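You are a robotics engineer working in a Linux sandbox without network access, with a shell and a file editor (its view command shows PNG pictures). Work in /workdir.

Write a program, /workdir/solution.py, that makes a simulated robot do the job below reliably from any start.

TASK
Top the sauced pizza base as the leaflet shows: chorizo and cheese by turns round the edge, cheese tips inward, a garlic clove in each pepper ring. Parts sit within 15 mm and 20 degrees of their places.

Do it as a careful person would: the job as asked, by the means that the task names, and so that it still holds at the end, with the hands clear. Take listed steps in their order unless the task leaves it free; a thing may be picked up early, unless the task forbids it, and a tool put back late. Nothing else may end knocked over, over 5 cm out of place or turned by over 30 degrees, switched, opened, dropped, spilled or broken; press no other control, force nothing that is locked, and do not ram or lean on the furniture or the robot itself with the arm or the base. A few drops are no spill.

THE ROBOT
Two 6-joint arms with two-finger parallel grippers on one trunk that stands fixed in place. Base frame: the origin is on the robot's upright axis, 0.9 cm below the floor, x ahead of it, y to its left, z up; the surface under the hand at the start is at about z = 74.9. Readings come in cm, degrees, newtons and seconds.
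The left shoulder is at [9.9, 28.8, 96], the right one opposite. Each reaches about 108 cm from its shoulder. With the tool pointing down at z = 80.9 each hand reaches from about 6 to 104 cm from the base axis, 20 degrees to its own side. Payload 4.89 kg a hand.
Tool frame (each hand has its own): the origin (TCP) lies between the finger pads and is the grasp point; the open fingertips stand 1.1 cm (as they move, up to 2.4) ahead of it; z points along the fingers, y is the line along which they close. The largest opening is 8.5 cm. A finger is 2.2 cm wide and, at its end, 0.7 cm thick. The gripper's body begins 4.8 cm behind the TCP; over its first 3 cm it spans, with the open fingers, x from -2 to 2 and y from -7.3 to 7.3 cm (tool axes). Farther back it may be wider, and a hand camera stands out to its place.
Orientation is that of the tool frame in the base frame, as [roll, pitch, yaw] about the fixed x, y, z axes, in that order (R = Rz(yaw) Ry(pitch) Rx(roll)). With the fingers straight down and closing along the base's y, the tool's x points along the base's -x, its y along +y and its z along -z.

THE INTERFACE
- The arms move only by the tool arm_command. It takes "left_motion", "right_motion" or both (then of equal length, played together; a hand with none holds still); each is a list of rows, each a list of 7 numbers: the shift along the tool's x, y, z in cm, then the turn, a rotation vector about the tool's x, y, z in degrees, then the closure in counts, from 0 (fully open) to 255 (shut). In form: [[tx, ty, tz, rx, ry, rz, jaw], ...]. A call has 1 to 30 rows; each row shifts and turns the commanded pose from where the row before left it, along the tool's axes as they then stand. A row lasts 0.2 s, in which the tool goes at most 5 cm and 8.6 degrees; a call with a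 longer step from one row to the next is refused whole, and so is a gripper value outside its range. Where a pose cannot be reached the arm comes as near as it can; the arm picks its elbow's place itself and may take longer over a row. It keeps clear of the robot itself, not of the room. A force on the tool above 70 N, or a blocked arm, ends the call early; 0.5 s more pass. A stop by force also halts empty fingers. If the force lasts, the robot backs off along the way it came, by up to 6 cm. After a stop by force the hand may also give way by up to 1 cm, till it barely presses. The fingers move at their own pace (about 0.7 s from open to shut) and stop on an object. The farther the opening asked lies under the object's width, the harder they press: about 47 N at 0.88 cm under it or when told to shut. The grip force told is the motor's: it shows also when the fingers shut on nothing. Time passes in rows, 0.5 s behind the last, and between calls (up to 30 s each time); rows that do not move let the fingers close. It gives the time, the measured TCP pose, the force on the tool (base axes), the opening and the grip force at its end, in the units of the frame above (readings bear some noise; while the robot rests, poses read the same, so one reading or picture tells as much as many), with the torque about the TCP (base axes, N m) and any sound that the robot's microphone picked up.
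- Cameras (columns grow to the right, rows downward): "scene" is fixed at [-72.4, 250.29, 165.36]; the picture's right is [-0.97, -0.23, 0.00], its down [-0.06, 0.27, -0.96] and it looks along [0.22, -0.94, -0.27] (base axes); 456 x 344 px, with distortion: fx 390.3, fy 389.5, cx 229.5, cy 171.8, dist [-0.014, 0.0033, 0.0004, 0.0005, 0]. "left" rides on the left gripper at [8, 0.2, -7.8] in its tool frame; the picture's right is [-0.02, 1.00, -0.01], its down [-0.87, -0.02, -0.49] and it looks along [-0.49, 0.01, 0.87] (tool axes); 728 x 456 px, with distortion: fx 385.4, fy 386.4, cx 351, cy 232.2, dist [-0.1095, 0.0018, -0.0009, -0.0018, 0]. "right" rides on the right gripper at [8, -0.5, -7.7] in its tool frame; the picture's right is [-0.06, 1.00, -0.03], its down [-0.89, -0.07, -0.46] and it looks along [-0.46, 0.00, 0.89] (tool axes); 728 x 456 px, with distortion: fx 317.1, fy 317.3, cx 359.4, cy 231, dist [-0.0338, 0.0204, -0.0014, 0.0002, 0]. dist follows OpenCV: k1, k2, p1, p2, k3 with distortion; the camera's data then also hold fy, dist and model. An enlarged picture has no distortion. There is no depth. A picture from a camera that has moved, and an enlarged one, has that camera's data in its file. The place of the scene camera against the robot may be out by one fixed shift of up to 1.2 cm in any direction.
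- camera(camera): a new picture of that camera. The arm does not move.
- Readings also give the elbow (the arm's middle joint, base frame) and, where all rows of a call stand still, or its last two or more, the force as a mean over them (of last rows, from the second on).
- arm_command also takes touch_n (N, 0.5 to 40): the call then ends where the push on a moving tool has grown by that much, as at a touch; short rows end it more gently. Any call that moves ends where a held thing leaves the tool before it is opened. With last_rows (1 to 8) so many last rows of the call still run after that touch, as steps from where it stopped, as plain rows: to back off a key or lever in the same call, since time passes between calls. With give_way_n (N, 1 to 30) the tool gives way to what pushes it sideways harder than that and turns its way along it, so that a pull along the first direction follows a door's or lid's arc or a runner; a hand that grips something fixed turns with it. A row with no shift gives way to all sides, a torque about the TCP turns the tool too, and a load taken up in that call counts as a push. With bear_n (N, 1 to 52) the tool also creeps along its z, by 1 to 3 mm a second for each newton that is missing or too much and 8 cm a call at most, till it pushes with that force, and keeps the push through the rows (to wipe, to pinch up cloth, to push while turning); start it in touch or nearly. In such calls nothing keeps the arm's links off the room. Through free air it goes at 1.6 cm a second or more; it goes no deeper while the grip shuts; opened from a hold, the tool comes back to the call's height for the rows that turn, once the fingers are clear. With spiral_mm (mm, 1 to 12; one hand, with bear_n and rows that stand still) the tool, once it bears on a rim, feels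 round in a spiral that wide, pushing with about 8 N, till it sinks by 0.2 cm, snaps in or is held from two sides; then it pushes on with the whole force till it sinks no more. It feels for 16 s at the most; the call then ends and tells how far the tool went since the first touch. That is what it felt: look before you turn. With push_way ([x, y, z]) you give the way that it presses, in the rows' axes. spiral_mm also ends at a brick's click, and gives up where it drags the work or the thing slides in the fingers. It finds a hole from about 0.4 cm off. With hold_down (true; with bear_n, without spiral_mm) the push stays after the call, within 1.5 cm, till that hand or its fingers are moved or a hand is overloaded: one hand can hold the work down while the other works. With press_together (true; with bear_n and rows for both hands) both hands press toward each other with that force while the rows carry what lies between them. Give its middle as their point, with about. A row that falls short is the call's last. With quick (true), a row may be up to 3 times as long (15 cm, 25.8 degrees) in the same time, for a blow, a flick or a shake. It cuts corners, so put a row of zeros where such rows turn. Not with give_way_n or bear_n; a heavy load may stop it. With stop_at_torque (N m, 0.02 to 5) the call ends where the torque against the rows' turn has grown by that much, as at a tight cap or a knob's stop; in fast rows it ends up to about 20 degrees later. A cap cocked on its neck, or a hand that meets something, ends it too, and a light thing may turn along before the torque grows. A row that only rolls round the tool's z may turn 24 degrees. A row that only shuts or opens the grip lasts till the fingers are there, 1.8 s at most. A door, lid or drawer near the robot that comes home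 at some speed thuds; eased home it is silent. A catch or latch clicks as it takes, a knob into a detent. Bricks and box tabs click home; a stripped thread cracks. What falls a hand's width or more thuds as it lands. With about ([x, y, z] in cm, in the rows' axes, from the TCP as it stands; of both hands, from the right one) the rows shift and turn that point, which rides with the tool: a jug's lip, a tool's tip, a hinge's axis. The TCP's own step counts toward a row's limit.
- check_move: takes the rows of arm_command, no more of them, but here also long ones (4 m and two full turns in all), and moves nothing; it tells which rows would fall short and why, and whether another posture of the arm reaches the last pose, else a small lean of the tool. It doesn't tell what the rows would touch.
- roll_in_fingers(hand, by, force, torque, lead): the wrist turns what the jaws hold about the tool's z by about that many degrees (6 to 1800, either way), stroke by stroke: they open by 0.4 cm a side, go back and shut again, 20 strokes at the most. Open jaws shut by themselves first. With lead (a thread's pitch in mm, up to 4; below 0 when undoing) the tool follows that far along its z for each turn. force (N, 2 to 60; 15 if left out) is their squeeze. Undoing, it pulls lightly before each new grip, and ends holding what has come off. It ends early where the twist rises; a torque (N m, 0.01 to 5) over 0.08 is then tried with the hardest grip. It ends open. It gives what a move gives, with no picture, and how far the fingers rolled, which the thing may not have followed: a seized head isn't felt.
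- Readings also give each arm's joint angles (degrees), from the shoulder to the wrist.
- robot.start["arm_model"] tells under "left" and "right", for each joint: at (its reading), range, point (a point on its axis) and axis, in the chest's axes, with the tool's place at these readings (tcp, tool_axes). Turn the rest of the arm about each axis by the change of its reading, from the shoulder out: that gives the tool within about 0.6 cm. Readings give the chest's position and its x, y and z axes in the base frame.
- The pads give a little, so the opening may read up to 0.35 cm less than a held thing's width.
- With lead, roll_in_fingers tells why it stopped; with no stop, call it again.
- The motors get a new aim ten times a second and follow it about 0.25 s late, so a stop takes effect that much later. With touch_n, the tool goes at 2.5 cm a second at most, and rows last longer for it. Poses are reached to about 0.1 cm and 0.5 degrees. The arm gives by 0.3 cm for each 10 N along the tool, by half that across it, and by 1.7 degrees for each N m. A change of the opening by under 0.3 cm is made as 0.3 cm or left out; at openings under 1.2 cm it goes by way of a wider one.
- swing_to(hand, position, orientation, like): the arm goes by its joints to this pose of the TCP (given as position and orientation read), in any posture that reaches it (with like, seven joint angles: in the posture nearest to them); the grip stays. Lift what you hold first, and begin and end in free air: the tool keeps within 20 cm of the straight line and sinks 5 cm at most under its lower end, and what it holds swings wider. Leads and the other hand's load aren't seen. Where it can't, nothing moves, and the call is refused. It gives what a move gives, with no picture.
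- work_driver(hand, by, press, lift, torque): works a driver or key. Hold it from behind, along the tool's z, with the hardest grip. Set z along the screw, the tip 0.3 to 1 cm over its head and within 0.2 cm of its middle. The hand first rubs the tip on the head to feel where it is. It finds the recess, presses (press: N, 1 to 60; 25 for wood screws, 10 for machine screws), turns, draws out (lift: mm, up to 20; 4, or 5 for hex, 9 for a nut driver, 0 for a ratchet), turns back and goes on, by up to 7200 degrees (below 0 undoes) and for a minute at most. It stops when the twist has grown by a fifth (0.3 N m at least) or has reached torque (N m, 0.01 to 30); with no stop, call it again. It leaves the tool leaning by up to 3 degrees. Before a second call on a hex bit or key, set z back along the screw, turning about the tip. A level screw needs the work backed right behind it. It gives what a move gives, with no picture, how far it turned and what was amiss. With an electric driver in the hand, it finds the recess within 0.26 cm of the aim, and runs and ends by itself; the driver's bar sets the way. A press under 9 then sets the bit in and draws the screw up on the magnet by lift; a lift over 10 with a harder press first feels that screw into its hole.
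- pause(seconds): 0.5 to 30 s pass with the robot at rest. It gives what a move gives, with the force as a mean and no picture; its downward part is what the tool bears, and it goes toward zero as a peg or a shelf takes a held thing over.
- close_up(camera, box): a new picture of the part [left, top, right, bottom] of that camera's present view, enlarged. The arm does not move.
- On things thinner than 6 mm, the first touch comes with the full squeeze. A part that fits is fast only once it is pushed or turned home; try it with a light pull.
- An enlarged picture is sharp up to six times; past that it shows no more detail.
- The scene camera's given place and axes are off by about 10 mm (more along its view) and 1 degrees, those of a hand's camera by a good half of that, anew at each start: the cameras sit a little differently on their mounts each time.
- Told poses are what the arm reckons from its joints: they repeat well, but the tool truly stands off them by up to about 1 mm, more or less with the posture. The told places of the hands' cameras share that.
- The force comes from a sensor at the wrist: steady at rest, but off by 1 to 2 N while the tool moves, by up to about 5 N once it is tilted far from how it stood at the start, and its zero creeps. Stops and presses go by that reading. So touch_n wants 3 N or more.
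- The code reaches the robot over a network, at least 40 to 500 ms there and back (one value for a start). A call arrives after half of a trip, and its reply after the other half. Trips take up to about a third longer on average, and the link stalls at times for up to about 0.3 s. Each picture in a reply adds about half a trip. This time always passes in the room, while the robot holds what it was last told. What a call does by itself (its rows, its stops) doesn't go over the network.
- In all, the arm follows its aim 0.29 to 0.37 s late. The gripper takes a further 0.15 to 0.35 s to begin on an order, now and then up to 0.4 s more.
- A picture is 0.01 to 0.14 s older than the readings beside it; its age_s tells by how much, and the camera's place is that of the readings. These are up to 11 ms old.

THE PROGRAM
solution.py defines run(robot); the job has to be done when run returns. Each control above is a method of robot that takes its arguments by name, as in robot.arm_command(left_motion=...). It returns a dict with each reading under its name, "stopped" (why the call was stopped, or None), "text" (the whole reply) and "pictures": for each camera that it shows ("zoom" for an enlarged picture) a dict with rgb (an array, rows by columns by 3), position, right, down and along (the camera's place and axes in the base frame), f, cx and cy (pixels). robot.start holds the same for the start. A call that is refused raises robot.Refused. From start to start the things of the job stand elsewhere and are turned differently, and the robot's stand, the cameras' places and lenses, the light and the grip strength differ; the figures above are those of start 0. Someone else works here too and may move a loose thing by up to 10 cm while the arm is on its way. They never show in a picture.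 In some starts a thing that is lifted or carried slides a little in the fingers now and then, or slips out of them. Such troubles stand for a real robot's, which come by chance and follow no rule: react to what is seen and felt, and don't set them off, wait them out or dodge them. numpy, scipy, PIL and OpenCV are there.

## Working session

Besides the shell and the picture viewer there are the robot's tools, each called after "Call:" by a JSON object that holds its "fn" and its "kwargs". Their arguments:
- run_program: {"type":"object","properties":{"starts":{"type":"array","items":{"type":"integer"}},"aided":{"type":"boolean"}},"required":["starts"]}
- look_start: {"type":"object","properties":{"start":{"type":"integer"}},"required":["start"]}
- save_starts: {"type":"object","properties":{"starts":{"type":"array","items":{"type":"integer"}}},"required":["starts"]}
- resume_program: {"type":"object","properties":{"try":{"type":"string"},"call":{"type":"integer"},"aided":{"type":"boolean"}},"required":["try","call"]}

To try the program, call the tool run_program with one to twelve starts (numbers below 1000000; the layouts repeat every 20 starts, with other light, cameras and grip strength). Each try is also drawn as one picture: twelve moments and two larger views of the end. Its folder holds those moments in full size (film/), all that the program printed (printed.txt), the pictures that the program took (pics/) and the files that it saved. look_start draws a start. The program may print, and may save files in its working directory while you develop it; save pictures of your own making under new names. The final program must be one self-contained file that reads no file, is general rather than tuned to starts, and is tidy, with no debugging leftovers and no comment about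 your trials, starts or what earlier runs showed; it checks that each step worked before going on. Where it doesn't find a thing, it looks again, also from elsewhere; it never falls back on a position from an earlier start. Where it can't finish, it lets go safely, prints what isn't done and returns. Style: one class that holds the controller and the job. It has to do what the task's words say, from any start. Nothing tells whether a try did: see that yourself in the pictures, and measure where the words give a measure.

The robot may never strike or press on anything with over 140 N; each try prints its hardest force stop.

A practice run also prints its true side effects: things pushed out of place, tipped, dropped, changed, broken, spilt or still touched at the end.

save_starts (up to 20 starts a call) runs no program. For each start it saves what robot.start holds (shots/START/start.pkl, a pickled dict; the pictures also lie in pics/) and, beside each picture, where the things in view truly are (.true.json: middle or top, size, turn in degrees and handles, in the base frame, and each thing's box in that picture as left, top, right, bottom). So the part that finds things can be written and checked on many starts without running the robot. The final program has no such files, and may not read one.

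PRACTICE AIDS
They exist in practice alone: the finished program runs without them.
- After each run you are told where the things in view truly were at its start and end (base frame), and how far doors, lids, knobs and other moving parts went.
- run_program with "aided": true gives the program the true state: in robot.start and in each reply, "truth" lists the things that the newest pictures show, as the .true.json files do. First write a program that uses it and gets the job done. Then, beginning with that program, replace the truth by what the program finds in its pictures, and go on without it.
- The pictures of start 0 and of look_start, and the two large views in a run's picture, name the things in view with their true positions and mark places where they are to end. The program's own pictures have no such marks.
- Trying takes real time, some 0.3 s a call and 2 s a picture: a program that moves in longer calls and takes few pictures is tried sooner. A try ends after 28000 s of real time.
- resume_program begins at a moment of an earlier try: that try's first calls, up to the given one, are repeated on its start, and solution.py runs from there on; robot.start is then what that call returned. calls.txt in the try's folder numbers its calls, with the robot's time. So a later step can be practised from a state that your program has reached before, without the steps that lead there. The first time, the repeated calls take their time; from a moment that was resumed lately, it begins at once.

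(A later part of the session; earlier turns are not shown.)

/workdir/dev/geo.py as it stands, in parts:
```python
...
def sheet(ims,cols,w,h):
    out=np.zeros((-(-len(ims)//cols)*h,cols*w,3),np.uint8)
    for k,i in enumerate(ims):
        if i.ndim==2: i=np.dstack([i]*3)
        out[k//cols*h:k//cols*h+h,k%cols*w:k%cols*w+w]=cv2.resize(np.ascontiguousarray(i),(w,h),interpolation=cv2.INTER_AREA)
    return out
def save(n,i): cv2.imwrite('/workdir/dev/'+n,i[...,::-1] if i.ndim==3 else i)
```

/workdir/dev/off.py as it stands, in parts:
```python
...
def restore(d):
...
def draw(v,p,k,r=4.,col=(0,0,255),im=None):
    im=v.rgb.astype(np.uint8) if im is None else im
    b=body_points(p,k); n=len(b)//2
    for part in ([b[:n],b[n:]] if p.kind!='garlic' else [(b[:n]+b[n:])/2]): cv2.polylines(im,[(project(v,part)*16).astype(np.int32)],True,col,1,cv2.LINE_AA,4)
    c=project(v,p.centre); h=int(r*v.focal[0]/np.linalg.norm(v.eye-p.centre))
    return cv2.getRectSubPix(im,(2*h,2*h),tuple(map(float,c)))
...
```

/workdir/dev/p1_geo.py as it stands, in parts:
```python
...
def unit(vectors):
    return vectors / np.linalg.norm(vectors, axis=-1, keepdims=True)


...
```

View /workdir/runs/017_start13/series.png

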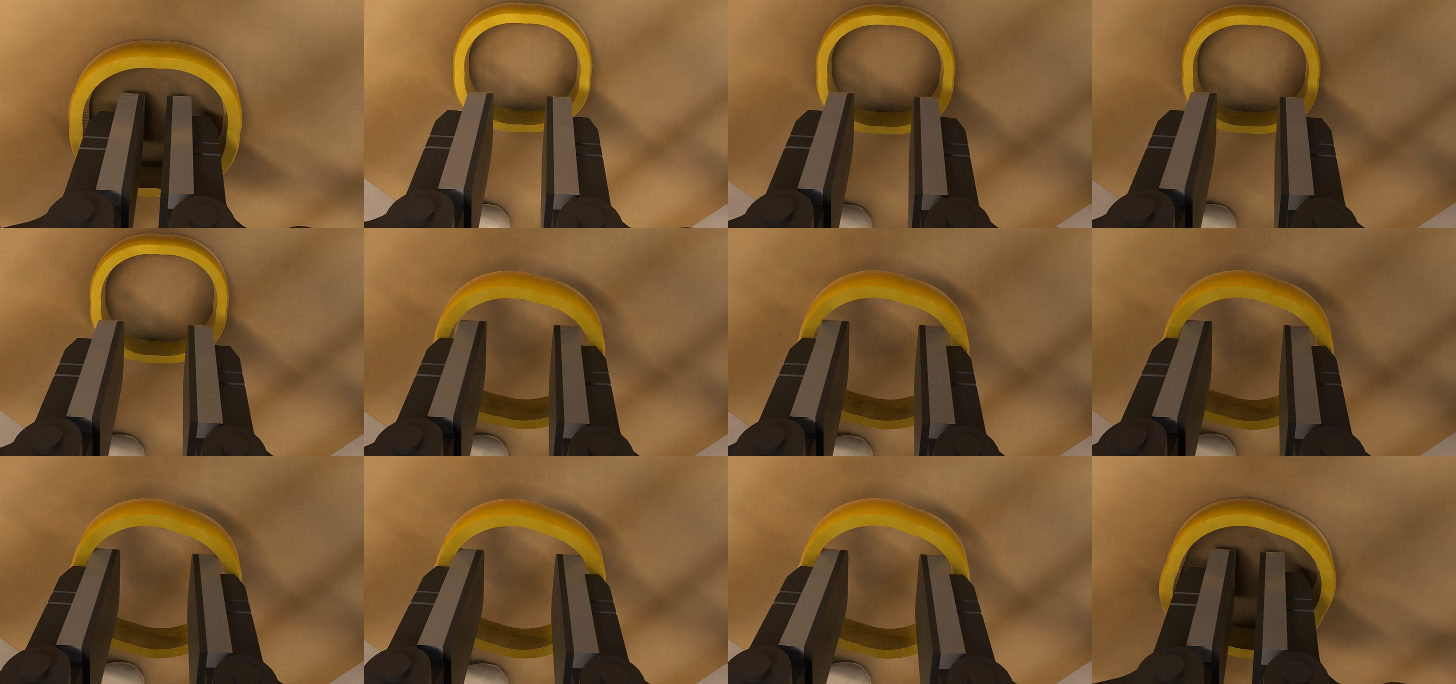

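```bash
cd /workdir
sed -n '/^\[178\//,/^\[213\//p' runs/009_start2/log.txt | cut -c1-190; echo; sed -n '/^\[323\//,/^\[345\//p;/^\[364\//,/^\[380\//p;/^\[453\//,/^\[472\//p' runs/009_start3/log.txt | grep -v -E "chorizo|cheese" | cut -c1-190; echo;  sed -n '/^\[398\//,/^\[440\//p' runs/009_start4/log.txt | grep -v -E "chorizo|cheese" | cut -c1-190
```

```text
[178/64]   fit thorough 2 garlic (85.5 -35.0 73.9) d (0.05 -0.01 0.00) yaw -114 (1) tilt 0 score 0.50 up true-me (-0.06 0.04 0.05) yaw -2 tilt 0
[178/64] PLAN garlic right to 90.0 cost 45 grasp 9 dir 90 w 1.48 rooms 0.65 0.45 leans 30 30 t 0.3
[180/65]   fit level 1 garlic (85.4 -35.3 73.9) d (-0.04 -0.22 0.00) yaw -114 (-1) tilt 0 score 0.28 up true-me (-0.01 0.26 0.05) yaw -2 tilt 0
[183/65]   squeeze True ask 1.26 (0.00) gap 1.36 F 3.2
[186/65]   carried F 2.6
[192/67]   fit level 1 garlic (65.4 -4.5 75.2) d (-0.01 -0.39 0.00) yaw 80 (3) tilt 0 score 0.66 up true-me (0.10 0.34 -0.00) yaw -4 tilt 0
[196/69]   fit thorough 2 garlic (92.1 -36.7 73.9) d (0.04 -0.11 0.00) yaw 132 (-4) tilt 0 score 0.51 up 
[196/69] PLAN garlic right to REST cost 84 grasp 24 dir 0 w 2.56 rooms 0.90 0.90 leans 30 30 t 0.3
[198/70]   fit level 1 garlic (91.6 -36.9 73.9) d (-0.42 -0.26 0.00) yaw -69 (159) tilt 0 score 0.25 edge 
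[198/70] !! pickfail garlic
[202/72]   fit thorough 2 garlic (80.0 8.0 73.9) d (0.02 0.02 0.00) yaw 103 (-1) tilt 0 score 0.46 up true-me (0.00 0.02 0.05) yaw -0 tilt 0
[202/72] PLAN garlic right to REST cost 58 grasp 2 dir 90 w 1.48 rooms 0.65 1.30 leans 15 15 t 0.5
[203/72] !! short right (80.0 8.2 80.7) (79.3 9.3 88.2) clock: 425.0 left_position: [41.99, 54.04, 105.88] left_orientation: [-180.0, 0.2, 179.7] left_force: [-0.1, 0.9, 0.2] left_wrist_torq
[203/72] !! pickfail garlic
[207/74]   fit thorough 2 garlic (92.0 -36.5 73.9) d (-0.02 0.11 0.00) yaw 131 (-0) tilt 0 score 0.51 up 
[207/74] PLAN garlic right to REST cost 84 grasp 24 dir 0 w 2.56 rooms 0.90 0.90 leans 30 30 t 0.3
[209/75]   fit level 1 garlic (92.2 -36.2 73.9) d (0.19 0.30 0.00) yaw 153 (21) tilt 0 score 0.25 up 
[209/75] !! pickfail garlic
[213/77]   fit thorough 2 garlic (92.0 -36.5 73.9) d (-0.06 -0.01 0.00) yaw 133 (1) tilt 0 score 0.46 up 

[364/127]   fit thorough 2 garlic (42.2 -24.8 74.2) d (-0.05 -0.07 0.00) yaw 134 (-4) tilt 0 score 0.36 up true-me (0.05 0.08 -0.01) yaw 1 tilt 0
[364/127] PLAN garlic right to 180.0 cost 56 grasp 9 dir 90 w 1.48 rooms 0.65 0.30 leans 30 30 t 0.8
[366/128]   fit level 1 garlic (42.3 -24.8 74.2) d (0.06 0.01 0.00) yaw 136 (2) tilt 0 score 0.44 up true-me (-0.00 0.07 -0.01) yaw -1 tilt 0
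[369/128]   squeeze True ask 1.26 (0.00) gap 1.40 F 3.0
[371/128]   carried F 3.0
[377/130]   fit level 1 garlic (62.6 -5.9 75.5) d (0.13 -0.06 0.00) yaw 177 (2) tilt 0 score 0.67 up true-me (0.01 0.13 0.04) yaw 1 tilt 0
[382/132]   fit thorough 2 garlic (45.5 7.5 74.2) d (0.74 -0.97 0.00) yaw -58 (77) tilt 0 score 0.05 up true-me (-0.37 -1.88 0.09) yaw -115 tilt 107
[382/132] !! notthere garlic (44.7 8.5 74.2)
[387/134]   fit thorough 2 garlic (72.6 -21.6 74.2) d (-0.52 0.08 0.00) yaw -171 (3) tilt 0 score 0.16 up 
[387/134]   fit thorough 2 garlic (70.9 -21.7 74.2) d (-0.92 0.11 -0.39) yaw -6 (168) tilt 0 score 0.25 down 
[387/134] !! notthere garlic (71.8 -21.8 74.6)
[391/136]   fit thorough 2 garlic (63.9 -22.0 74.2) d (0.42 0.20 -0.37) yaw -170 (1) tilt 0 score 0.28 up 
[391/136]   fit thorough 2 garlic (66.6 -22.0 74.2) d (0.50 0.02 0.00) yaw -7 (-7) tilt 0 score 0.29 edge 
[391/136] !! notthere garlic (66.1 -22.0 74.2)
[395/138]   fit thorough 2 garlic (63.9 -22.0 74.2) d (-0.01 -0.00 0.00) yaw -169 (1) tilt 0 score 0.25 up 
[395/138] !! notthere garlic (63.9 -22.0 74.2)
[395/138] !! search
[428/154] STOCK cho(81,12)0.76 che(71,-38)0.74 che(62,-45)0.67 cho(62,34)0.66 cho(46,23)0.62 che(82,-23)0.57 yel(67,-6)0.26 cho(54,30)0.56 che(58,-56)0.53 cho(54,35)0.53 cho(40,-2)0.51 che(4
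[432/156]   fit thorough 2 garlic (53.0 9.8 74.2) d (0.14 0.05 0.00) yaw -137 (-1) tilt 0 score 0.36 up true-me (-0.06 0.13 -0.01) yaw -1 tilt 0
[432/156] PLAN garlic left to REST cost 47 grasp 0 dir 90 w 1.48 rooms 1.30 1.30 leans 0 0 t 0.5
[434/157]   fit level 1 garlic (52.9 9.8 74.2) d (-0.08 0.04 0.00) yaw -136 (1) tilt 0 score 0.48 up true-me (0.02 0.09 -0.01) yaw -2 tilt 0
[436/157]   lower left -0.11 (1.4 0.2 0.3)
[437/157]   squeeze True ask 1.26 (0.00) gap 1.44 F 3.7
[439/157]   carried F 3.7
[444/158]   fit level 1 garlic (39.4 -15.9 74.2) d (0.19 -0.10 0.00) yaw 134 (-1) tilt 0 score 0.46 up true-me (-0.08 0.11 -0.01) yaw -0 tilt 0
[449/160]   fit thorough 2 garlic (39.3 -15.9 74.2) d (-0.07 -0.02 0.00) yaw 135 (1) tilt 0 score 0.34 up true-me (-0.01 0.13 -0.01) yaw -1 tilt 0
[453/162]   fit thorough 2 garlic (39.3 -15.9 74.2) d (-0.04 0.01 0.00) yaw 135 (-0) tilt 0 score 0.34 up true-me (0.03 0.11 -0.01) yaw -1 tilt 0
[453/162]   fit thorough 2 garlic (39.3 -15.9 74.2) d (-0.04 0.01 0.00) yaw 135 (-0) tilt 0 score 0.34 up true-me (0.03 0.11 -0.01) yaw -1 tilt 0
[453/162] PLAN garlic right to 270.0 cost 57 grasp 9 dir 90 w 1.48 rooms 0.65 0.30 leans 30 30 t 0.6
[453/162] PLAN garlic right to 270.0 cost 57 grasp 9 dir 90 w 1.48 rooms 0.65 0.30 leans 30 30 t 0.6
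[455/163]   fit level 1 garlic (39.3 -15.9 74.2) d (0.02 -0.02 0.00) yaw 135 (-0) tilt 0 score 0.51 up true-me (0.01 0.14 -0.01) yaw -1 tilt 0
[455/163]   fit level 1 garlic (39.3 -15.9 74.2) d (0.02 -0.02 0.00) yaw 135 (-0) tilt 0 score 0.51 up true-me (0.01 0.14 -0.01) yaw -1 tilt 0
[458/163]   squeeze True ask 1.26 (0.00) gap 1.40 F 2.6
[458/163]   squeeze True ask 1.26 (0.00) gap 1.40 F 2.6
[460/163]   carried F 2.3
[460/163]   carried F 2.3
[462/164]   lower left 0.10 (-0.3 -1.4 0.5)
[462/164]   lower left 0.10 (-0.3 -1.4 0.5)
[466/165]   fit level 1 garlic (66.6 -10.8 75.5) d (-0.00 0.01 0.00) yaw -95 (-1) tilt 0 score 0.78 up true-me (0.03 0.01 0.04) yaw 1 tilt 0
[466/165]   fit level 1 garlic (66.6 -10.8 75.5) d (-0.00 0.01 0.00) yaw -95 (-1) tilt 0 score 0.78 up true-me (0.03 0.01 0.04) yaw 1 tilt 0
[470/167]   fit thorough 2 garlic (45.0 5.6 74.2) d (-0.03 0.07 -0.35) yaw -174 (4) tilt 0 score 0.29 edge true-me (0.11 -0.04 0.09) yaw 1 tilt 107
[470/167]   fit thorough 2 garlic (45.0 5.6 74.2) d (-0.03 0.07 -0.35) yaw -174 (4) tilt 0 score 0.29 edge true-me (0.11 -0.04 0.09) yaw 1 tilt 107
[470/167] !! notthere garlic (45.0 5.6 74.6)
[470/167] !! notthere garlic (45.0 5.6 74.6)
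[475/169]   fit thorough 2 garlic (53.5 32.4 75.4) d (-0.01 0.12 0.00) yaw -150 (-3) tilt 0 score 0.00 up 
[475/169]   fit thorough 2 garlic (53.5 32.4 75.4) d (-0.01 0.12 0.00) yaw -150 (-3) tilt 0 score 0.00 up 
[475/169] !! notthere garlic (53.5 32.3 75.4)
[475/169] !! notthere garlic (53.5 32.3 75.4)
[479/171]   fit thorough 2 garlic (95.8 58.3 74.7) d (-0.55 -0.01 -0.74) yaw 4 (-1) tilt 0 score 0.05 up 
[479/171]   fit thorough 2 garlic (95.8 58.3 74.7) d (-0.55 -0.01 -0.74) yaw 4 (-1) tilt 0 score 0.05 up 
[479/171] !! notthere garlic (96.3 58.4 75.5)
[479/171] !! notthere garlic (96.3 58.4 75.5)
[484/173]   fit thorough 2 garlic (64.0 -22.2 74.6) d (0.34 -0.12 0.42) yaw -170 (-0) tilt 0 score 0.20 up 
[484/173]   fit thorough 2 garlic (64.0 -22.2 74.6) d (0.34 -0.12 0.42) yaw -170 (-0) tilt 0 score 0.20 up 
[484/173] !! notthere garlic (63.7 -22.1 74.2)
[484/173] !! notthere garlic (63.7 -22.1 74.2)
[484/173] !! search
[484/173] !! search
[517/189] STOCK cho(81,12)0.76 che(71,-38)0.74 cho(46,23)0.65 cho(54,35)0.65 che(62,-46)0.63 che(49,-53)0.59 che(48,-11)0.59 che(58,-56)0.59 cho(62,34)0.59 cho(40,-2)0.55 yel(67,-6)0.24 cho(
[517/189] STOCK cho(81,12)0.76 che(71,-38)0.74 cho(46,23)0.65 cho(54,35)0.65 che(62,-46)0.63 che(49,-53)0.59 che(48,-11)0.59 che(58,-56)0.59 cho(62,34)0.59 cho(40,-2)0.55 yel(67,-6)0.24 cho(
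[522/191]   fit thorough 2 garlic (72.8 -21.6 74.2) d (-0.43 -0.39 -0.16) yaw -170 (31) tilt 0 score 0.18 up 
[522/191]   fit thorough 2 garlic (72.8 -21.6 74.2) d (-0.43 -0.39 -0.16) yaw -170 (31) tilt 0 score 0.18 up 
[522/191] !! notthere garlic (73.2 -21.3 74.4)
[522/191] !! notthere garlic (73.2 -21.3 74.4)
[526/193]   fit thorough 2 garlic (75.2 -21.9 74.9) d (-0.33 -0.53 0.05) yaw -176 (176) tilt 68 score 0.19 up 
[526/193]   fit thorough 2 garlic (75.2 -21.9 74.9) d (-0.33 -0.53 0.05) yaw -176 (176) tilt 68 score 0.19 up 
[526/193] !! notthere garlic (75.5 -21.4 74.8)
[526/193] !! notthere garlic (75.5 -21.4 74.8)
[530/195]   fit thorough 2 garlic (45.2 5.5 74.2) d (0.06 -0.08 -0.33) yaw -173 (3) tilt 0 score 0.24 down true-me (-0.06 0.10 0.09) yaw 0 tilt 107
[530/195]   fit thorough 2 garlic (45.2 5.5 74.2) d (0.06 -0.08 -0.33) yaw -173 (3) tilt 0 score 0.24 down true-me (-0.06 0.10 0.09) yaw 0 tilt 107
[530/195] !! notthere garlic (45.1 5.6 74.5)
[530/195] !! notthere garlic (45.1 5.6 74.5)
[534/197]   fit thorough 2 garlic (66.5 -21.9 74.2) d (0.19 0.01 0.00) yaw -1 (-2) tilt 0 score 0.28 down 
[534/197]   fit thorough 2 garlic (66.5 -21.9 74.2) d (0.19 0.01 0.00) yaw -1 (-2) tilt 0 score 0.28 down 
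[534/197] !! notthere garlic (66.3 -21.9 74.2)
[534/197] !! notthere garlic (66.3 -21.9 74.2)
[534/197] !! search
[534/197] !! search
[567/213] STOCK cho(81,12)0.76 cho(40,-2)0.70 che(62,-46)0.69 cho(46,23)0.65 cho(62,34)0.64 che(71,-38)0.62 che(58,-56)0.61 cho(54,30)0.60 che(48,-11)0.57 che(82,-23)0.55 che(49,-53)0.54 yel
[567/213] STOCK cho(81,12)0.76 cho(40,-2)0.70 che(62,-46)0.69 cho(46,23)0.65 cho(62,34)0.64 che(71,-38)0.62 che(58,-56)0.61 cho(54,30)0.60 che(48,-11)0.57 che(82,-23)0.55 che(49,-53)0.54 yel
[572/215]   fit thorough 2 garlic (64.0 -22.2 74.2) d (0.38 0.03 0.00) yaw -172 (-0) tilt 0 score 0.22 up 
[572/215]   fit thorough 2 garlic (64.0 -22.2 74.2) d (0.38 0.03 0.00) yaw -172 (-0) tilt 0 score 0.22 up 
[572/215]   fit thorough 2 garlic (66.2 -22.0 74.2) d (0.19 0.11 0.00) yaw -2 (159) tilt 0 score 0.26 down 
[572/215]   fit thorough 2 garlic (66.2 -22.0 74.2) d (0.19 0.11 0.00) yaw -2 (159) tilt 0 score 0.26 down 
[572/215]   fit thorough 2 garlic (62.1 -22.3 74.2) d (0.54 -0.32 0.15) yaw -171 (21) tilt 0 score 0.18 up 
[572/215]   fit thorough 2 garlic (62.1 -22.3 74.2) d (0.54 -0.32 0.15) yaw -171 (21) tilt 0 score 0.18 up 
[572/215] !! notthere garlic (61.6 -21.9 74.1)
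[572/215] !! notthere garlic (61.6 -21.9 74.1)
[576/217]   fit thorough 2 garlic (63.9 -22.0 74.2) d (-0.05 0.18 0.00) yaw -170 (2) tilt 0 score 0.29 up 
[576/217]   fit thorough 2 garlic (63.9 -22.0 74.2) d (-0.05 0.18 0.00) yaw -170 (2) tilt 0 score 0.29 up 
[576/217]   fit thorough 2 garlic (70.9 -21.7 74.2) d (-0.55 0.16 -0.33) yaw -174 (0) tilt 0 score 0.29 up 
[576/217]   fit thorough 2 garlic (70.9 -21.7 74.2) d (-0.55 0.16 -0.33) yaw -174 (0) tilt 0 score 0.29 up 
[576/217]   fit thorough 2 garlic (66.4 -22.0 74.2) d (0.20 0.04 0.00) yaw -3 (-1) tilt 0 score 0.27 edge 
[576/217]   fit thorough 2 garlic (66.4 -22.0 74.2) d (0.20 0.04 0.00) yaw -3 (-1) tilt 0 score 0.27 edge 
[576/217] !! notthere garlic (66.2 -22.0 74.2)
[576/217] !! notthere garlic (66.2 -22.0 74.2)
[580/219]   fit thorough 2 garlic (70.5 -21.7 74.2) d (-0.37 -0.01 0.00) yaw -172 (2) tilt 0 score 0.27 up 
[580/219]   fit thorough 2 garlic (70.5 -21.7 74.2) d (-0.37 -0.01 0.00) yaw -172 (2) tilt 0 score 0.27 up 
[580/219] !! notthere garlic (70.9 -21.7 74.2)
[580/219] !! notthere garlic (70.9 -21.7 74.2)
[584/221]   fit thorough 2 garlic (63.9 -22.0 74.2) d (0.01 -0.01 0.00) yaw -171 (-0) tilt 0 score 0.27 up 
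[584/221]   fit thorough 2 garlic (63.9 -22.0 74.2) d (0.01 -0.01 0.00) yaw -171 (-0) tilt 0 score 0.27 up 
[584/221] !! notthere garlic (63.9 -22.0 74.2)
[584/221] !! notthere garlic (63.9 -22.0 74.2)
[584/221] !! search
[584/221] !! search
[617/237] STOCK cho(81,12)0.76 che(71,-38)0.73 cho(62,34)0.66 che(62,-46)0.65 cho(46,23)0.64 che(82,-23)0.57 yel(67,-6)0.27 cho(54,30)0.55 che(58,-56)0.55 cho(54,35)0.54 che(48,-11)0.51 cho(
[617/237] STOCK cho(81,12)0.76 che(71,-38)0.73 cho(62,34)0.66 che(62,-46)0.65 cho(46,23)0.64 che(82,-23)0.57 yel(67,-6)0.27 cho(54,30)0.55 che(58,-56)0.55 cho(54,35)0.54 che(48,-11)0.51 cho(
[622/239]   fit thorough 2 garlic (63.9 -22.0 74.2) d (0.21 0.06 0.00) yaw -172 (-1) tilt 0 score 0.22 up 
[622/239]   fit thorough 2 garlic (63.9 -22.0 74.2) d (0.21 0.06 0.00) yaw -172 (-1) tilt 0 score 0.22 up 
[622/239]   fit thorough 2 garlic (68.5 -21.8 74.2) d (-0.28 0.01 0.00) yaw -2 (173) tilt 0 score 0.24 down 
[622/239]   fit thorough 2 garlic (68.5 -21.8 74.2) d (-0.28 0.01 0.00) yaw -2 (173) tilt 0 score 0.24 down 
[622/239] !! notthere garlic (68.7 -21.8 74.2)
[622/239] !! notthere garlic (68.7 -21.8 74.2)
[626/241]   fit thorough 2 garlic (63.9 -22.1 74.2) d (-0.08 -0.02 0.00) yaw -175 (-2) tilt 0 score 0.24 up 
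[626/241]   fit thorough 2 garlic (63.9 -22.1 74.2) d (-0.08 -0.02 0.00) yaw -175 (-2) tilt 0 score 0.24 up 
[626/241] !! notthere garlic (63.9 -22.0 74.2)
[626/241] !! notthere garlic (63.9 -22.0 74.2)
[631/243]   fit thorough 2 garlic (53.6 32.4 75.4) d (0.01 -0.08 0.00) yaw -143 (-123) tilt 0 score 0.19 up 
[631/243]   fit thorough 2 garlic (53.6 32.4 75.4) d (0.01 -0.08 0.00) yaw -143 (-123) tilt 0 score 0.19 up 
[631/243] !! notthere garlic (53.6 32.4 75.4)
[631/243] !! notthere garlic (53.6 32.4 75.4)
[635/245]   fit thorough 2 garlic (45.3 5.7 74.2) d (0.29 0.13 -0.35) yaw 13 (-169) tilt 0 score 0.22 up true-me (-0.24 -0.07 0.09) yaw 174 tilt 107
[635/245]   fit thorough 2 garlic (45.3 5.7 74.2) d (0.29 0.13 -0.35) yaw 13 (-169) tilt 0 score 0.22 up true-me (-0.24 -0.07 0.09) yaw 174 tilt 107
[635/245] !! notthere garlic (45.0 5.5 74.6)
[635/245] !! notthere garlic (45.0 5.5 74.6)
[635/245] !! search
[635/245] !! search
[668/261] STOCK cho(81,12)0.76 che(71,-38)0.74 cho(46,23)0.65 cho(62,34)0.59 che(49,-53)0.59 che(58,-56)0.59 che(48,-11)0.59 che(62,-46)0.56 cho(40,-2)0.56 yel(67,-6)0.25 cho(54,35)0.51 cho(
[668/261] STOCK cho(81,12)0.76 che(71,-38)0.74 cho(46,23)0.65 cho(62,34)0.59 che(49,-53)0.59 che(58,-56)0.59 che(48,-11)0.59 che(62,-46)0.56 cho(40,-2)0.56 yel(67,-6)0.25 cho(54,35)0.51 cho(
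[668/261] INSPECT
[668/261] INSPECT
[672/263] PIZZA (66.96 -6.19 74.87) -4.5 k 0.986 table 73.62
[672/263] PIZZA (66.96 -6.19 74.87) -4.5 k 0.986 table 73.62
[672/263]   fit level 2 green ring (71.4 -6.6 75.3) d (0.04 0.04 0.00) yaw -95 (3) tilt 0 score 0.60 up true-me (-0.01 0.11 -0.01) yaw -1 tilt 0
[672/263]   fit level 2 green ring (71.4 -6.6 75.3) d (0.04 0.04 0.00) yaw -95 (3) tilt 0 score 0.60 up true-me (-0.01 0.11 -0.01) yaw -1 tilt 0
[672/263]   fit level 2 garlic (71.4 -6.6 75.5) d (0.00 0.08 0.00) yaw -4 (-0) tilt 0 score 0.75 up true-me (0.03 0.11 0.04) yaw 0 tilt 0
[672/263]   fit level 2 garlic (71.4 -6.6 75.5) d (0.00 0.08 0.00) yaw -4 (-0) tilt 0 score 0.75 up true-me (0.03 0.11 0.04) yaw 0 tilt 0
[672/263]   fit level 2 yellow ring (67.3 -1.7 75.3) d (0.01 0.01 0.00) yaw -95 (0) tilt 0 score 0.66 up true-me (-0.05 0.10 -0.01) yaw 1 tilt 0
[672/263]   fit level 2 yellow ring (67.3 -1.7 75.3) d (0.01 0.01 0.00) yaw -95 (0) tilt 0 score 0.66 up true-me (-0.05 0.10 -0.01) yaw 1 tilt 0
[672/263]   fit level 2 green ring (62.4 -5.9 75.3) d (-0.04 0.01 0.00) yaw -96 (-3) tilt 0 score 0.59 up true-me (-0.01 0.11 -0.01) yaw 1 tilt 0
[672/263]   fit level 2 green ring (62.4 -5.9 75.3) d (-0.04 0.01 0.00) yaw -96 (-3) tilt 0 score 0.59 up true-me (-0.01 0.11 -0.01) yaw 1 tilt 0
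[672/263]   fit level 2 garlic (62.6 -6.0 75.5) d (0.05 0.04 0.00) yaw 176 (-1) tilt 0 score 0.66 up true-me (-0.03 0.15 0.04) yaw 2 tilt 0
< truncated lines 164-335 >
...here garlic (63.7 -22.1 74.2)
[1014/379] !! notthere garlic (63.7 -22.1 74.2)
[1014/379] !! search
[1014/379] !! search
[1047/395] STOCK yel(67,-6)0.25 gar(66,-22)0.02 che(75,-21)0.06 gar(45,6)0.01 che(73,-21)0.11 gar(71,-22)0.02 che(103,14)0.17
[1047/395] STOCK yel(67,-6)0.25 gar(66,-22)0.02 che(75,-21)0.06 gar(45,6)0.01 che(73,-21)0.11 gar(71,-22)0.02 che(103,14)0.17
[1051/397]   fit thorough 2 garlic (102.1 14.6 75.6) d (-1.12 0.69 1.62) yaw 7 (17) tilt 11 score 0.13 up 
[1051/397]   fit thorough 2 garlic (102.1 14.6 75.6) d (-1.12 0.69 1.62) yaw 7 (17) tilt 11 score 0.13 up 
[1051/397] !! notthere garlic (103.2 13.9 74.0)
[1051/397] !! notthere garlic (103.2 13.9 74.0)
[1056/399]   fit thorough 2 garlic (71.6 -21.7 74.2) d (0.28 0.04 0.00) yaw -173 (-4) tilt 0 score 0.20 up 
[1056/399]   fit thorough 2 garlic (71.6 -21.7 74.2) d (0.28 0.04 0.00) yaw -173 (-4) tilt 0 score 0.20 up 
[1056/399]   fit thorough 2 garlic (72.9 -21.6 74.2) d (-0.43 -0.41 -0.23) yaw -171 (18) tilt 0 score 0.17 up 
[1056/399]   fit thorough 2 garlic (72.9 -21.6 74.2) d (-0.43 -0.41 -0.23) yaw -171 (18) tilt 0 score 0.17 up 
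[1056/399] !! notthere garlic (73.3 -21.2 74.4)
[1056/399] !! notthere garlic (73.3 -21.2 74.4)
[1060/401]   fit thorough 2 garlic (71.5 -21.7 74.2) d (-0.12 -0.03 0.00) yaw -174 (-2) tilt 0 score 0.18 up 
[1060/401]   fit thorough 2 garlic (71.5 -21.7 74.2) d (-0.12 -0.03 0.00) yaw -174 (-2) tilt 0 score 0.18 up 
[1060/401]   fit thorough 2 garlic (74.0 -22.1 74.9) d (-0.66 -0.56 -0.13) yaw -176 (177) tilt 75 score 0.00 up 
[1060/401]   fit thorough 2 garlic (74.0 -22.1 74.9) d (-0.66 -0.56 -0.13) yaw -176 (177) tilt 75 score 0.00 up 
[1060/401] !! notthere garlic (74.7 -21.5 75.1)
[1060/401] !! notthere garlic (74.7 -21.5 75.1)
[1064/403]   fit thorough 2 garlic (70.6 -21.7 74.2) d (-0.90 0.04 0.00) yaw -172 (2) tilt 0 score 0.26 up 
[1064/403]   fit thorough 2 garlic (70.6 -21.7 74.2) d (-0.90 0.04 0.00) yaw -172 (2) tilt 0 score 0.26 up 
[1064/403] !! notthere garlic (71.5 -21.7 74.2)
[1064/403] !! notthere garlic (71.5 -21.7 74.2)
[1064/403] !! search
[1064/403] !! search
[1097/419] STOCK yel(67,-6)0.23 gar(64,-22)0.00 gar(45,6)0.01 gar(66,-22)0.01 gar(71,-22)0.01 cho(70,-9)0.17 gar(74,-22)0.04
[1097/419] STOCK yel(67,-6)0.23 gar(64,-22)0.00 gar(45,6)0.01 gar(66,-22)0.01 gar(71,-22)0.01 cho(70,-9)0.17 gar(74,-22)0.04
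[1097/419] INSPECT
[1097/419] INSPECT
[1101/421] PIZZA (67.00 -6.12 74.87) -4.5 k 0.986 table 73.62
[1101/421] PIZZA (67.00 -6.12 74.87) -4.5 k 0.986 table 73.62
[1101/421]   fit level 2 green ring (71.4 -6.5 75.3) d (-0.01 0.04 0.00) yaw 80 (-6) tilt 0 score 0.60 up true-me (-0.04 -0.00 -0.01) yaw 4 tilt 0
[1101/421]   fit level 2 green ring (71.4 -6.5 75.3) d (-0.01 0.04 0.00) yaw 80 (-6) tilt 0 score 0.60 up true-me (-0.04 -0.00 -0.01) yaw 4 tilt 0
[1101/421]   fit level 2 garlic (71.4 -6.6 75.5) d (0.01 -0.01 0.00) yaw -4 (2) tilt 0 score 0.76 up true-me (-0.05 0.05 0.04) yaw -0 tilt 0
[1101/421]   fit level 2 garlic (71.4 -6.6 75.5) d (0.01 -0.01 0.00) yaw -4 (2) tilt 0 score 0.76 up true-me (-0.05 0.05 0.04) yaw -0 tilt 0
[1101/421]   fit level 2 yellow ring (67.4 -1.7 75.3) d (-0.02 -0.01 0.00) yaw -3 (2) tilt 0 score 0.65 up true-me (-0.08 0.05 -0.01) yaw -1 tilt 0
[1101/421]   fit level 2 yellow ring (67.4 -1.7 75.3) d (-0.02 -0.01 0.00) yaw -3 (2) tilt 0 score 0.65 up true-me (-0.08 0.05 -0.01) yaw -1 tilt 0
[1101/421]   fit level 2 green ring (62.5 -5.8 75.3) d (0.03 0.01 0.00) yaw 84 (-3) tilt 0 score 0.60 up true-me (-0.09 0.03 -0.01) yaw 1 tilt 0
[1101/421]   fit level 2 green ring (62.5 -5.8 75.3) d (0.03 0.01 0.00) yaw 84 (-3) tilt 0 score 0.60 up true-me (-0.09 0.03 -0.01) yaw 1 tilt 0
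[1101/421]   fit level 2 garlic (62.6 -5.9 75.5) d (-0.02 -0.02 0.00) yaw 178 (1) tilt 0 score 0.71 up 
[1101/421]   fit level 2 garlic (62.6 -5.9 75.5) d (-0.02 -0.02 0.00) yaw 178 (1) tilt 0 score 0.71 up 
[1101/421]   fit level 2 yellow ring (66.6 -10.7 75.3) d (-0.01 0.01 0.00) yaw 85 (2) tilt 0 score 0.64 up 
[1101/421]   fit level 2 yellow ring (66.6 -10.7 75.3) d (-0.01 0.01 0.00) yaw 85 (2) tilt 0 score 0.64 up 
[1101/421]   fit level 2 garlic (66.6 -10.8 75.5) d (0.00 -0.02 0.00) yaw -95 (-0) tilt 0 score 0.76 up 
[1101/421]   fit level 2 garlic (66.6 -10.8 75.5) d (0.00 -0.02 0.00) yaw -95 (-0) tilt 0 score 0.76 up 
[1106/423]   fit thorough 2 garlic (71.5 -21.8 74.2) d (0.05 0.03 0.00) yaw -171 (4) tilt 0 score 0.17 up 
[1106/423]   fit thorough 2 garlic (71.5 -21.8 74.2) d (0.05 0.03 0.00) yaw -171 (4) tilt 0 score 0.17 up 
[1106/423]   fit thorough 2 garlic (73.2 -21.7 74.2) d (-0.59 0.08 -0.39) yaw -174 (-171) tilt 0 score 0.15 up 
[1106/423]   fit thorough 2 garlic (73.2 -21.7 74.2) d (-0.59 0.08 -0.39) yaw -174 (-171) tilt 0 score 0.15 up 
[1106/423] !! notthere garlic (73.8 -21.8 74.6)
[1106/423] !! notthere garlic (73.8 -21.8 74.6)
[1110/425]   fit thorough 2 garlic (71.5 -21.8 74.2) d (-0.02 0.02 0.00) yaw -171 (-0) tilt 0 score 0.18 up 
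[1110/425]   fit thorough 2 garlic (71.5 -21.8 74.2) d (-0.02 0.02 0.00) yaw -171 (-0) tilt 0 score 0.18 up 
[1110/425] !! notthere garlic (71.5 -21.8 74.2)
[1110/425] !! notthere garlic (71.5 -21.8 74.2)
[1114/427]   fit thorough 2 garlic (45.2 5.5 74.2) d (0.15 -0.07 -0.36) yaw -174 (2) tilt 0 score 0.25 down true-me (-0.06 0.08 0.09) yaw 1 tilt 107
[1114/427]   fit thorough 2 garlic (45.2 5.5 74.2) d (0.15 -0.07 -0.36) yaw -174 (2) tilt 0 score 0.25 down true-me (-0.06 0.08 0.09) yaw 1 tilt 107
[1114/427] !! notthere garlic (45.0 5.6 74.6)
[1114/427] !! notthere garlic (45.0 5.6 74.6)
[1118/429]   fit thorough 2 garlic (63.6 -22.2 74.6) d (0.05 -0.07 0.43) yaw -174 (-3) tilt 0 score 0.17 up 
[1118/429]   fit thorough 2 garlic (63.6 -22.2 74.6) d (0.05 -0.07 0.43) yaw -174 (-3) tilt 0 score 0.17 up 
[1118/429]   fit thorough 2 garlic (66.3 -22.1 74.7) d (0.11 0.02 0.47) yaw -2 (-4) tilt 0 score 0.22 down 
[1118/429]   fit thorough 2 garlic (66.3 -22.1 74.7) d (0.11 0.02 0.47) yaw -2 (-4) tilt 0 score 0.22 down 
[1118/429] !! notthere garlic (66.2 -22.1 74.2)
[1118/429] !! notthere garlic (66.2 -22.1 74.2)
[1118/429] !! search
[1118/429] !! search
[1151/445] STOCK yel(67,-6)0.26 gar(64,-22)0.00 gar(45,6)0.01 gar(73,-22)0.04
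[1151/445] STOCK yel(67,-6)0.26 gar(64,-22)0.00 gar(45,6)0.01 gar(73,-22)0.04
[1156/447]   fit thorough 2 garlic (72.2 -21.6 74.2) d (-0.79 0.06 0.00) yaw -174 (-1) tilt 0 score 0.17 up 
[1156/447]   fit thorough 2 garlic (72.2 -21.6 74.2) d (-0.79 0.06 0.00) yaw -174 (-1) tilt 0 score 0.17 up 
[1156/447] !! notthere garlic (73.0 -21.7 74.2)
[1156/447] !! notthere garlic (73.0 -21.7 74.2)
[1160/449]   fit thorough 2 garlic (45.2 5.5 74.2) d (0.12 -0.04 -0.35) yaw -172 (6) tilt 0 score 0.25 down true-me (-0.08 0.08 0.09) yaw -1 tilt 107
[1160/449]   fit thorough 2 garlic (45.2 5.5 74.2) d (0.12 -0.04 -0.35) yaw -172 (6) tilt 0 score 0.25 down true-me (-0.08 0.08 0.09) yaw -1 tilt 107
[1160/449] !! notthere garlic (45.1 5.6 74.6)
[1160/449] !! notthere garlic (45.1 5.6 74.6)
[1164/451]   fit thorough 2 garlic (64.1 -22.2 74.6) d (0.34 -0.08 0.42) yaw -172 (-2) tilt 0 score 0.20 up 
[1164/451]   fit thorough 2 garlic (64.1 -22.2 74.6) d (0.34 -0.08 0.42) yaw -172 (-2) tilt 0 score 0.20 up 
[1164/451] !! notthere garlic (63.7 -22.1 74.2)
[1164/451] !! notthere garlic (63.7 -22.1 74.2)
[1164/451] !! search
[1164/451] !! search
[1197/467] STOCK yel(67,-6)0.25 che(73,-21)0.05 gar(45,6)0.00 gar(66,-22)0.01 gar(71,-22)0.01 che(76,-21)0.10
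[1197/467] STOCK yel(67,-6)0.25 che(73,-21)0.05 gar(45,6)0.00 gar(66,-22)0.01 gar(71,-22)0.01 che(76,-21)0.10
[1202/469]   fit thorough 2 garlic (77.0 -21.8 74.9) d (0.87 -0.67 0.33) yaw -174 (14) tilt 50 score 0.11 up 
[1202/469]   fit thorough 2 garlic (77.0 -21.8 74.9) d (0.87 -0.67 0.33) yaw -174 (14) tilt 50 score 0.11 up 
[1202/469] !! notthere garlic (76.1 -21.1 74.5)
[1202/469] !! notthere garlic (76.1 -21.1 74.5)
[1206/471]   fit thorough 2 garlic (70.2 -21.8 74.2) d (-0.81 -0.15 -0.35) yaw -174 (-3) tilt 0 score 0.25 up 
[1206/471]   fit thorough 2 garlic (70.2 -21.8 74.2) d (-0.81 -0.15 -0.35) yaw -174 (-3) tilt 0 score 0.25 up 
[1206/471]   fit thorough 2 garlic (72.7 -22.3 74.7) d (-0.30 -0.44 -0.65) yaw -177 (179) tilt 86 score 0.00 up 
[1206/471]   fit thorough 2 garlic (72.7 -22.3 74.7) d (-0.30 -0.44 -0.65) yaw -177 (179) tilt 86 score 0.00 up 
[1206/471] !! notthere garlic (73.0 -21.9 75.4)
[1206/471] !! notthere garlic (73.0 -21.9 75.4)
[1210/473]   fit thorough 2 garlic (66.7 -21.9 74.2) d (0.44 -0.01 0.00) yaw -2 (-17) tilt 0 score 0.28 down 
[1210/473]   fit thorough 2 garlic (66.7 -21.9 74.2) d (0.44 -0.01 0.00) yaw -2 (-17) tilt 0 score 0.28 down 
[1210/473]   fit thorough 2 garlic (70.5 -21.7 74.2) d (0.26 0.10 0.00) yaw -171 (3) tilt 0 score 0.28 up 
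[1210/473]   fit thorough 2 garlic (70.5 -21.7 74.2) d (0.26 0.10 0.00) yaw -171 (3) tilt 0 score 0.28 up 
[1210/473] !! notthere garlic (70.2 -21.8 74.2)
[1210/473] !! notthere garlic (70.2 -21.8 74.2)
[1214/475]   fit thorough 2 garlic (66.5 -22.1 74.2) d (-0.16 -0.20 0.00) yaw -4 (-3) tilt 0 score 0.28 edge 
[1214/475]   fit thorough 2 garlic (66.5 -22.1 74.2) d (-0.16 -0.20 0.00) yaw -4 (-3) tilt 0 score 0.28 edge 
[1214/475] !! notthere garlic (66.7 -21.9 74.2)
[1214/475] !! notthere garlic (66.7 -21.9 74.2)
[1214/475] !! search
[1214/475] !! search
[1247/491] STOCK yel(67,-6)0.23 gar(64,-22)0.00 gar(45,6)0.00 gar(66,-22)0.00 gar(71,-22)0.00 gar(74,-22)0.01 gar(73,58)0.16
[1247/491] STOCK yel(67,-6)0.23 gar(64,-22)0.00 gar(45,6)0.00 gar(66,-22)0.00 gar(71,-22)0.00 gar(74,-22)0.01 gar(73,58)0.16
[1251/493]   fit thorough 2 garlic (72.5 59.0 75.8) d (-0.03 1.08 0.21) yaw 173 (164) tilt 0 score 0.09 down 
[1251/493]   fit thorough 2 garlic (72.5 59.0 75.8) d (-0.03 1.08 0.21) yaw 173 (164) tilt 0 score 0.09 down 
[1251/493] !! notthere garlic (72.6 57.9 75.6)
[1251/493] !! notthere garlic (72.6 57.9 75.6)
[1256/495]   fit thorough 2 garlic (71.4 -21.8 74.5) d (0.30 0.01 -0.02) yaw -170 (5) tilt 0 score 0.16 up 
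[1256/495]   fit thorough 2 garlic (71.4 -21.8 74.5) d (0.30 0.01 -0.02) yaw -170 (5) tilt 0 score 0.16 up 
[1256/495]   fit thorough 2 garlic (73.0 -21.7 74.2) d (-0.63 -0.05 0.00) yaw -172 (-167) tilt 0 score 0.14 up 
[1256/495]   fit thorough 2 garlic (73.0 -21.7 74.2) d (-0.63 -0.05 0.00) yaw -172 (-167) tilt 0 score 0.14 up 
[1256/495] !! notthere garlic (73.6 -21.7 74.2)
[1256/495] !! notthere garlic (73.6 -21.7 74.2)
[1260/497]   fit thorough 2 garlic (70.9 -21.7 74.2) d (-0.51 0.10 -0.33) yaw -3 (168) tilt 0 score 0.21 down 
[1260/497]   fit thorough 2 garlic (70.9 -21.7 74.2) d (-0.51 0.10 -0.33) yaw -3 (168) tilt 0 score 0.21 down 
[1260/497] !! notthere garlic (71.4 -21.8 74.5)
[1260/497] !! notthere garlic (71.4 -21.8 74.5)
[1264/499]   fit thorough 2 garlic (45.2 5.5 74.2) d (0.11 -0.06 -0.40) yaw -175 (0) tilt 0 score 0.26 down true-me (-0.08 0.07 0.09) yaw 2 tilt 107
[1264/499]   fit thorough 2 garlic (45.2 5.5 74.2) d (0.11 -0.06 -0.40) yaw -175 (0) tilt 0 score 0.26 down true-me (-0.08 0.07 0.09) yaw 2 tilt 107
[1264/499] !! notthere garlic (45.1 5.6 74.6)
[1264/499] !! notthere garlic (45.1 5.6 74.6)
[1264/499] !! search
[1264/499] !! search
[1297/515] STOCK yel(67,-6)0.27 gar(45,6)0.00 che(103,58)0.16
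[1297/515] STOCK yel(67,-6)0.27 gar(45,6)0.00 che(103,58)0.16
[1297/515] INSPECT
[1297/515] INSPECT
[1301/517] PIZZA (66.97 -6.13 74.87) -4.5 k 0.986 table 73.62
[1301/517] PIZZA (66.97 -6.13 74.87) -4.5 k 0.986 table 73.62
[1301/517]   fit level 2 green ring (71.4 -6.5 75.3) d (-0.01 -0.01 0.00) yaw 87 (7) tilt 0 score 0.60 up true-me (0.00 0.02 -0.01) yaw -3 tilt 0
[1301/517]   fit level 2 green ring (71.4 -6.5 75.3) d (-0.01 -0.01 0.00) yaw 87 (7) tilt 0 score 0.60 up true-me (0.00 0.02 -0.01) yaw -3 tilt 0
[1301/517]   fit level 2 garlic (71.4 -6.6 75.5) d (-0.05 0.00 0.00) yaw -4 (-1) tilt 0 score 0.77 up true-me (0.03 0.06 0.04) yaw 0 tilt 0
[1301/517]   fit level 2 garlic (71.4 -6.6 75.5) d (-0.05 0.00 0.00) yaw -4 (-1) tilt 0 score 0.77 up true-me (0.03 0.06 0.04) yaw 0 tilt 0
[1301/517]   fit level 2 yellow ring (67.3 -1.7 75.3) d (-0.01 -0.01 0.00) yaw -5 (-2) tilt 0 score 0.66 up true-me (-0.04 0.08 -0.01) yaw 1 tilt 0
[1301/517]   fit level 2 yellow ring (67.3 -1.7 75.3) d (-0.01 -0.01 0.00) yaw -5 (-2) tilt 0 score 0.66 up true-me (-0.04 0.08 -0.01) yaw 1 tilt 0
[1301/517]   fit level 2 green ring (62.4 -5.9 75.3) d (-0.01 -0.02 0.00) yaw 174 (-0) tilt 0 score 0.60 up true-me (-0.04 0.06 -0.01) yaw 1 tilt 0
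[1301/517]   fit level 2 green ring (62.4 -5.9 75.3) d (-0.01 -0.02 0.00) yaw 174 (-0) tilt 0 score 0.60 up true-me (-0.04 0.06 -0.01) yaw 1 tilt 0
[1301/517]   fit level 2 garlic (62.6 -5.9 75.5) d (0.01 -0.00 0.00) yaw 178 (1) tilt 0 score 0.72 up 
[1301/517]   fit level 2 garlic (62.6 -5.9 75.5) d (0.01 -0.00 0.00) yaw 178 (1) tilt 0 score 0.72 up 
[1301/517]   fit level 2 yellow ring (66.6 -10.7 75.3) d (-0.02 -0.01 0.00) yaw 84 (-1) tilt 0 score 0.64 up 
[1301/517]   fit level 2 yellow ring (66.6 -10.7 75.3) d (-0.02 -0.01 0.00) yaw 84 (-1) tilt 0 score 0.64 up 
[1301/517]   fit level 2 garlic (66.6 -10.8 75.5) d (0.02 -0.01 0.00) yaw -95 (0) tilt 0 score 0.77 up 
[1301/517]   fit level 2 garlic (66.6 -10.8 75.5) d (0.02 -0.01 0.00) yaw -95 (0) tilt 0 score 0.77 up 
[1305/519] PIZZA (66.96 -6.11 74.87) -4.5 k 0.986 table 73.62
[1305/519] PIZZA (66.96 -6.11 74.87) -4.5 k 0.986 table 73.62

[398/149]   fit thorough 2 garlic (43.7 9.3 74.8) d (0.01 0.06 0.00) yaw -47 (-1) tilt 0 score 0.46 up true-me (-0.07 0.01 0.00) yaw 0 tilt 0
[402/151]   fit thorough 2 garlic (82.6 45.2 76.0) d (0.06 0.01 0.00) yaw 12 (1) tilt 0 score 0.55 up true-me (-0.04 0.03 -0.10) yaw -1 tilt 0
[402/151] PLAN garlic left to REST cost 45 grasp 0 dir 90 w 1.46 rooms 1.30 1.30 leans 0 0 t 0.2
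[404/152]   fit level 1 garlic (82.6 45.2 76.0) d (-0.05 -0.02 0.00) yaw 12 (0) tilt 0 score 0.58 up true-me (0.01 0.05 -0.10) yaw -1 tilt 0
[406/152]   lower left -0.08 (-0.2 0.0 0.7)
[413/152]   squeeze False ask 0.92 (-0.32) gap 0.87 F 0.0
[415/152] !! pickfail garlic
[419/154]   fit thorough 2 garlic (82.6 44.9 76.0) d (-0.02 -0.28 0.00) yaw -93 (-105) tilt 0 score 0.07 up 
[419/154] !! notthere garlic (82.6 45.2 76.0)
[423/156]   fit thorough 2 garlic (43.7 9.3 74.8) d (0.02 -0.00 0.00) yaw -48 (-0) tilt 0 score 0.46 up true-me (-0.08 0.01 0.00) yaw 1 tilt 0
[423/156] PLAN garlic left to 90.0 cost 57 grasp 9 dir 90 w 1.46 rooms 0.65 0.30 leans 30 30 t 0.6
[425/157]   fit level 1 garlic (43.6 9.3 74.8) d (-0.05 -0.02 0.00) yaw -49 (-1) tilt 0 score 0.50 up true-me (-0.03 0.03 0.00) yaw 2 tilt 0
[428/157]   squeeze True ask 1.24 (0.00) gap 1.37 F 3.0
[430/157]   carried F 2.5
[436/159]   fit level 1 garlic (72.2 21.8 76.0) d (-0.12 0.02 0.00) yaw 76 (0) tilt 0 score 0.76 up true-me (0.14 0.08 -0.03) yaw 1 tilt 0
[436/159] !! notthere garlic (114.6 -41.7 74.6)
[440/161]   fit thorough 2 garlic (71.8 1.0 74.8) d (-0.41 -0.33 0.03) yaw -6 (-171) tilt 0 score 0.15 down 
```

```bash
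cd /workdir/dev; cat > t15.py <<'E'
from off import *
ims=[]
for run,idx in (('009_start3',(125,126,127,129,165,166,193,194)),('009_start2',(62,63,64,66,67,68,69,74))):
    s=restore('/workdir/runs/'+run)
    for i in idx:
        p=[f[3] for f in s.fits if i in f[1] and f[0].kind=='garlic'][-1]
        v=s.view(s.log[i]); im=cv2.resize(draw(v,p,s.pizza.scale,2.2),(300,300),interpolation=cv2.INTER_CUBIC)
        cv2.putText(im,'%d slant %.0f'%(i,np.degrees(np.arccos(unit(v.eye-p.centre)[2]))),(2,14),0,.5,(255,255,0)); ims.append(im)
save('t.png',sheet(ims,4,300,300))
E
python3 t15.py
```

```text
(no output)
```

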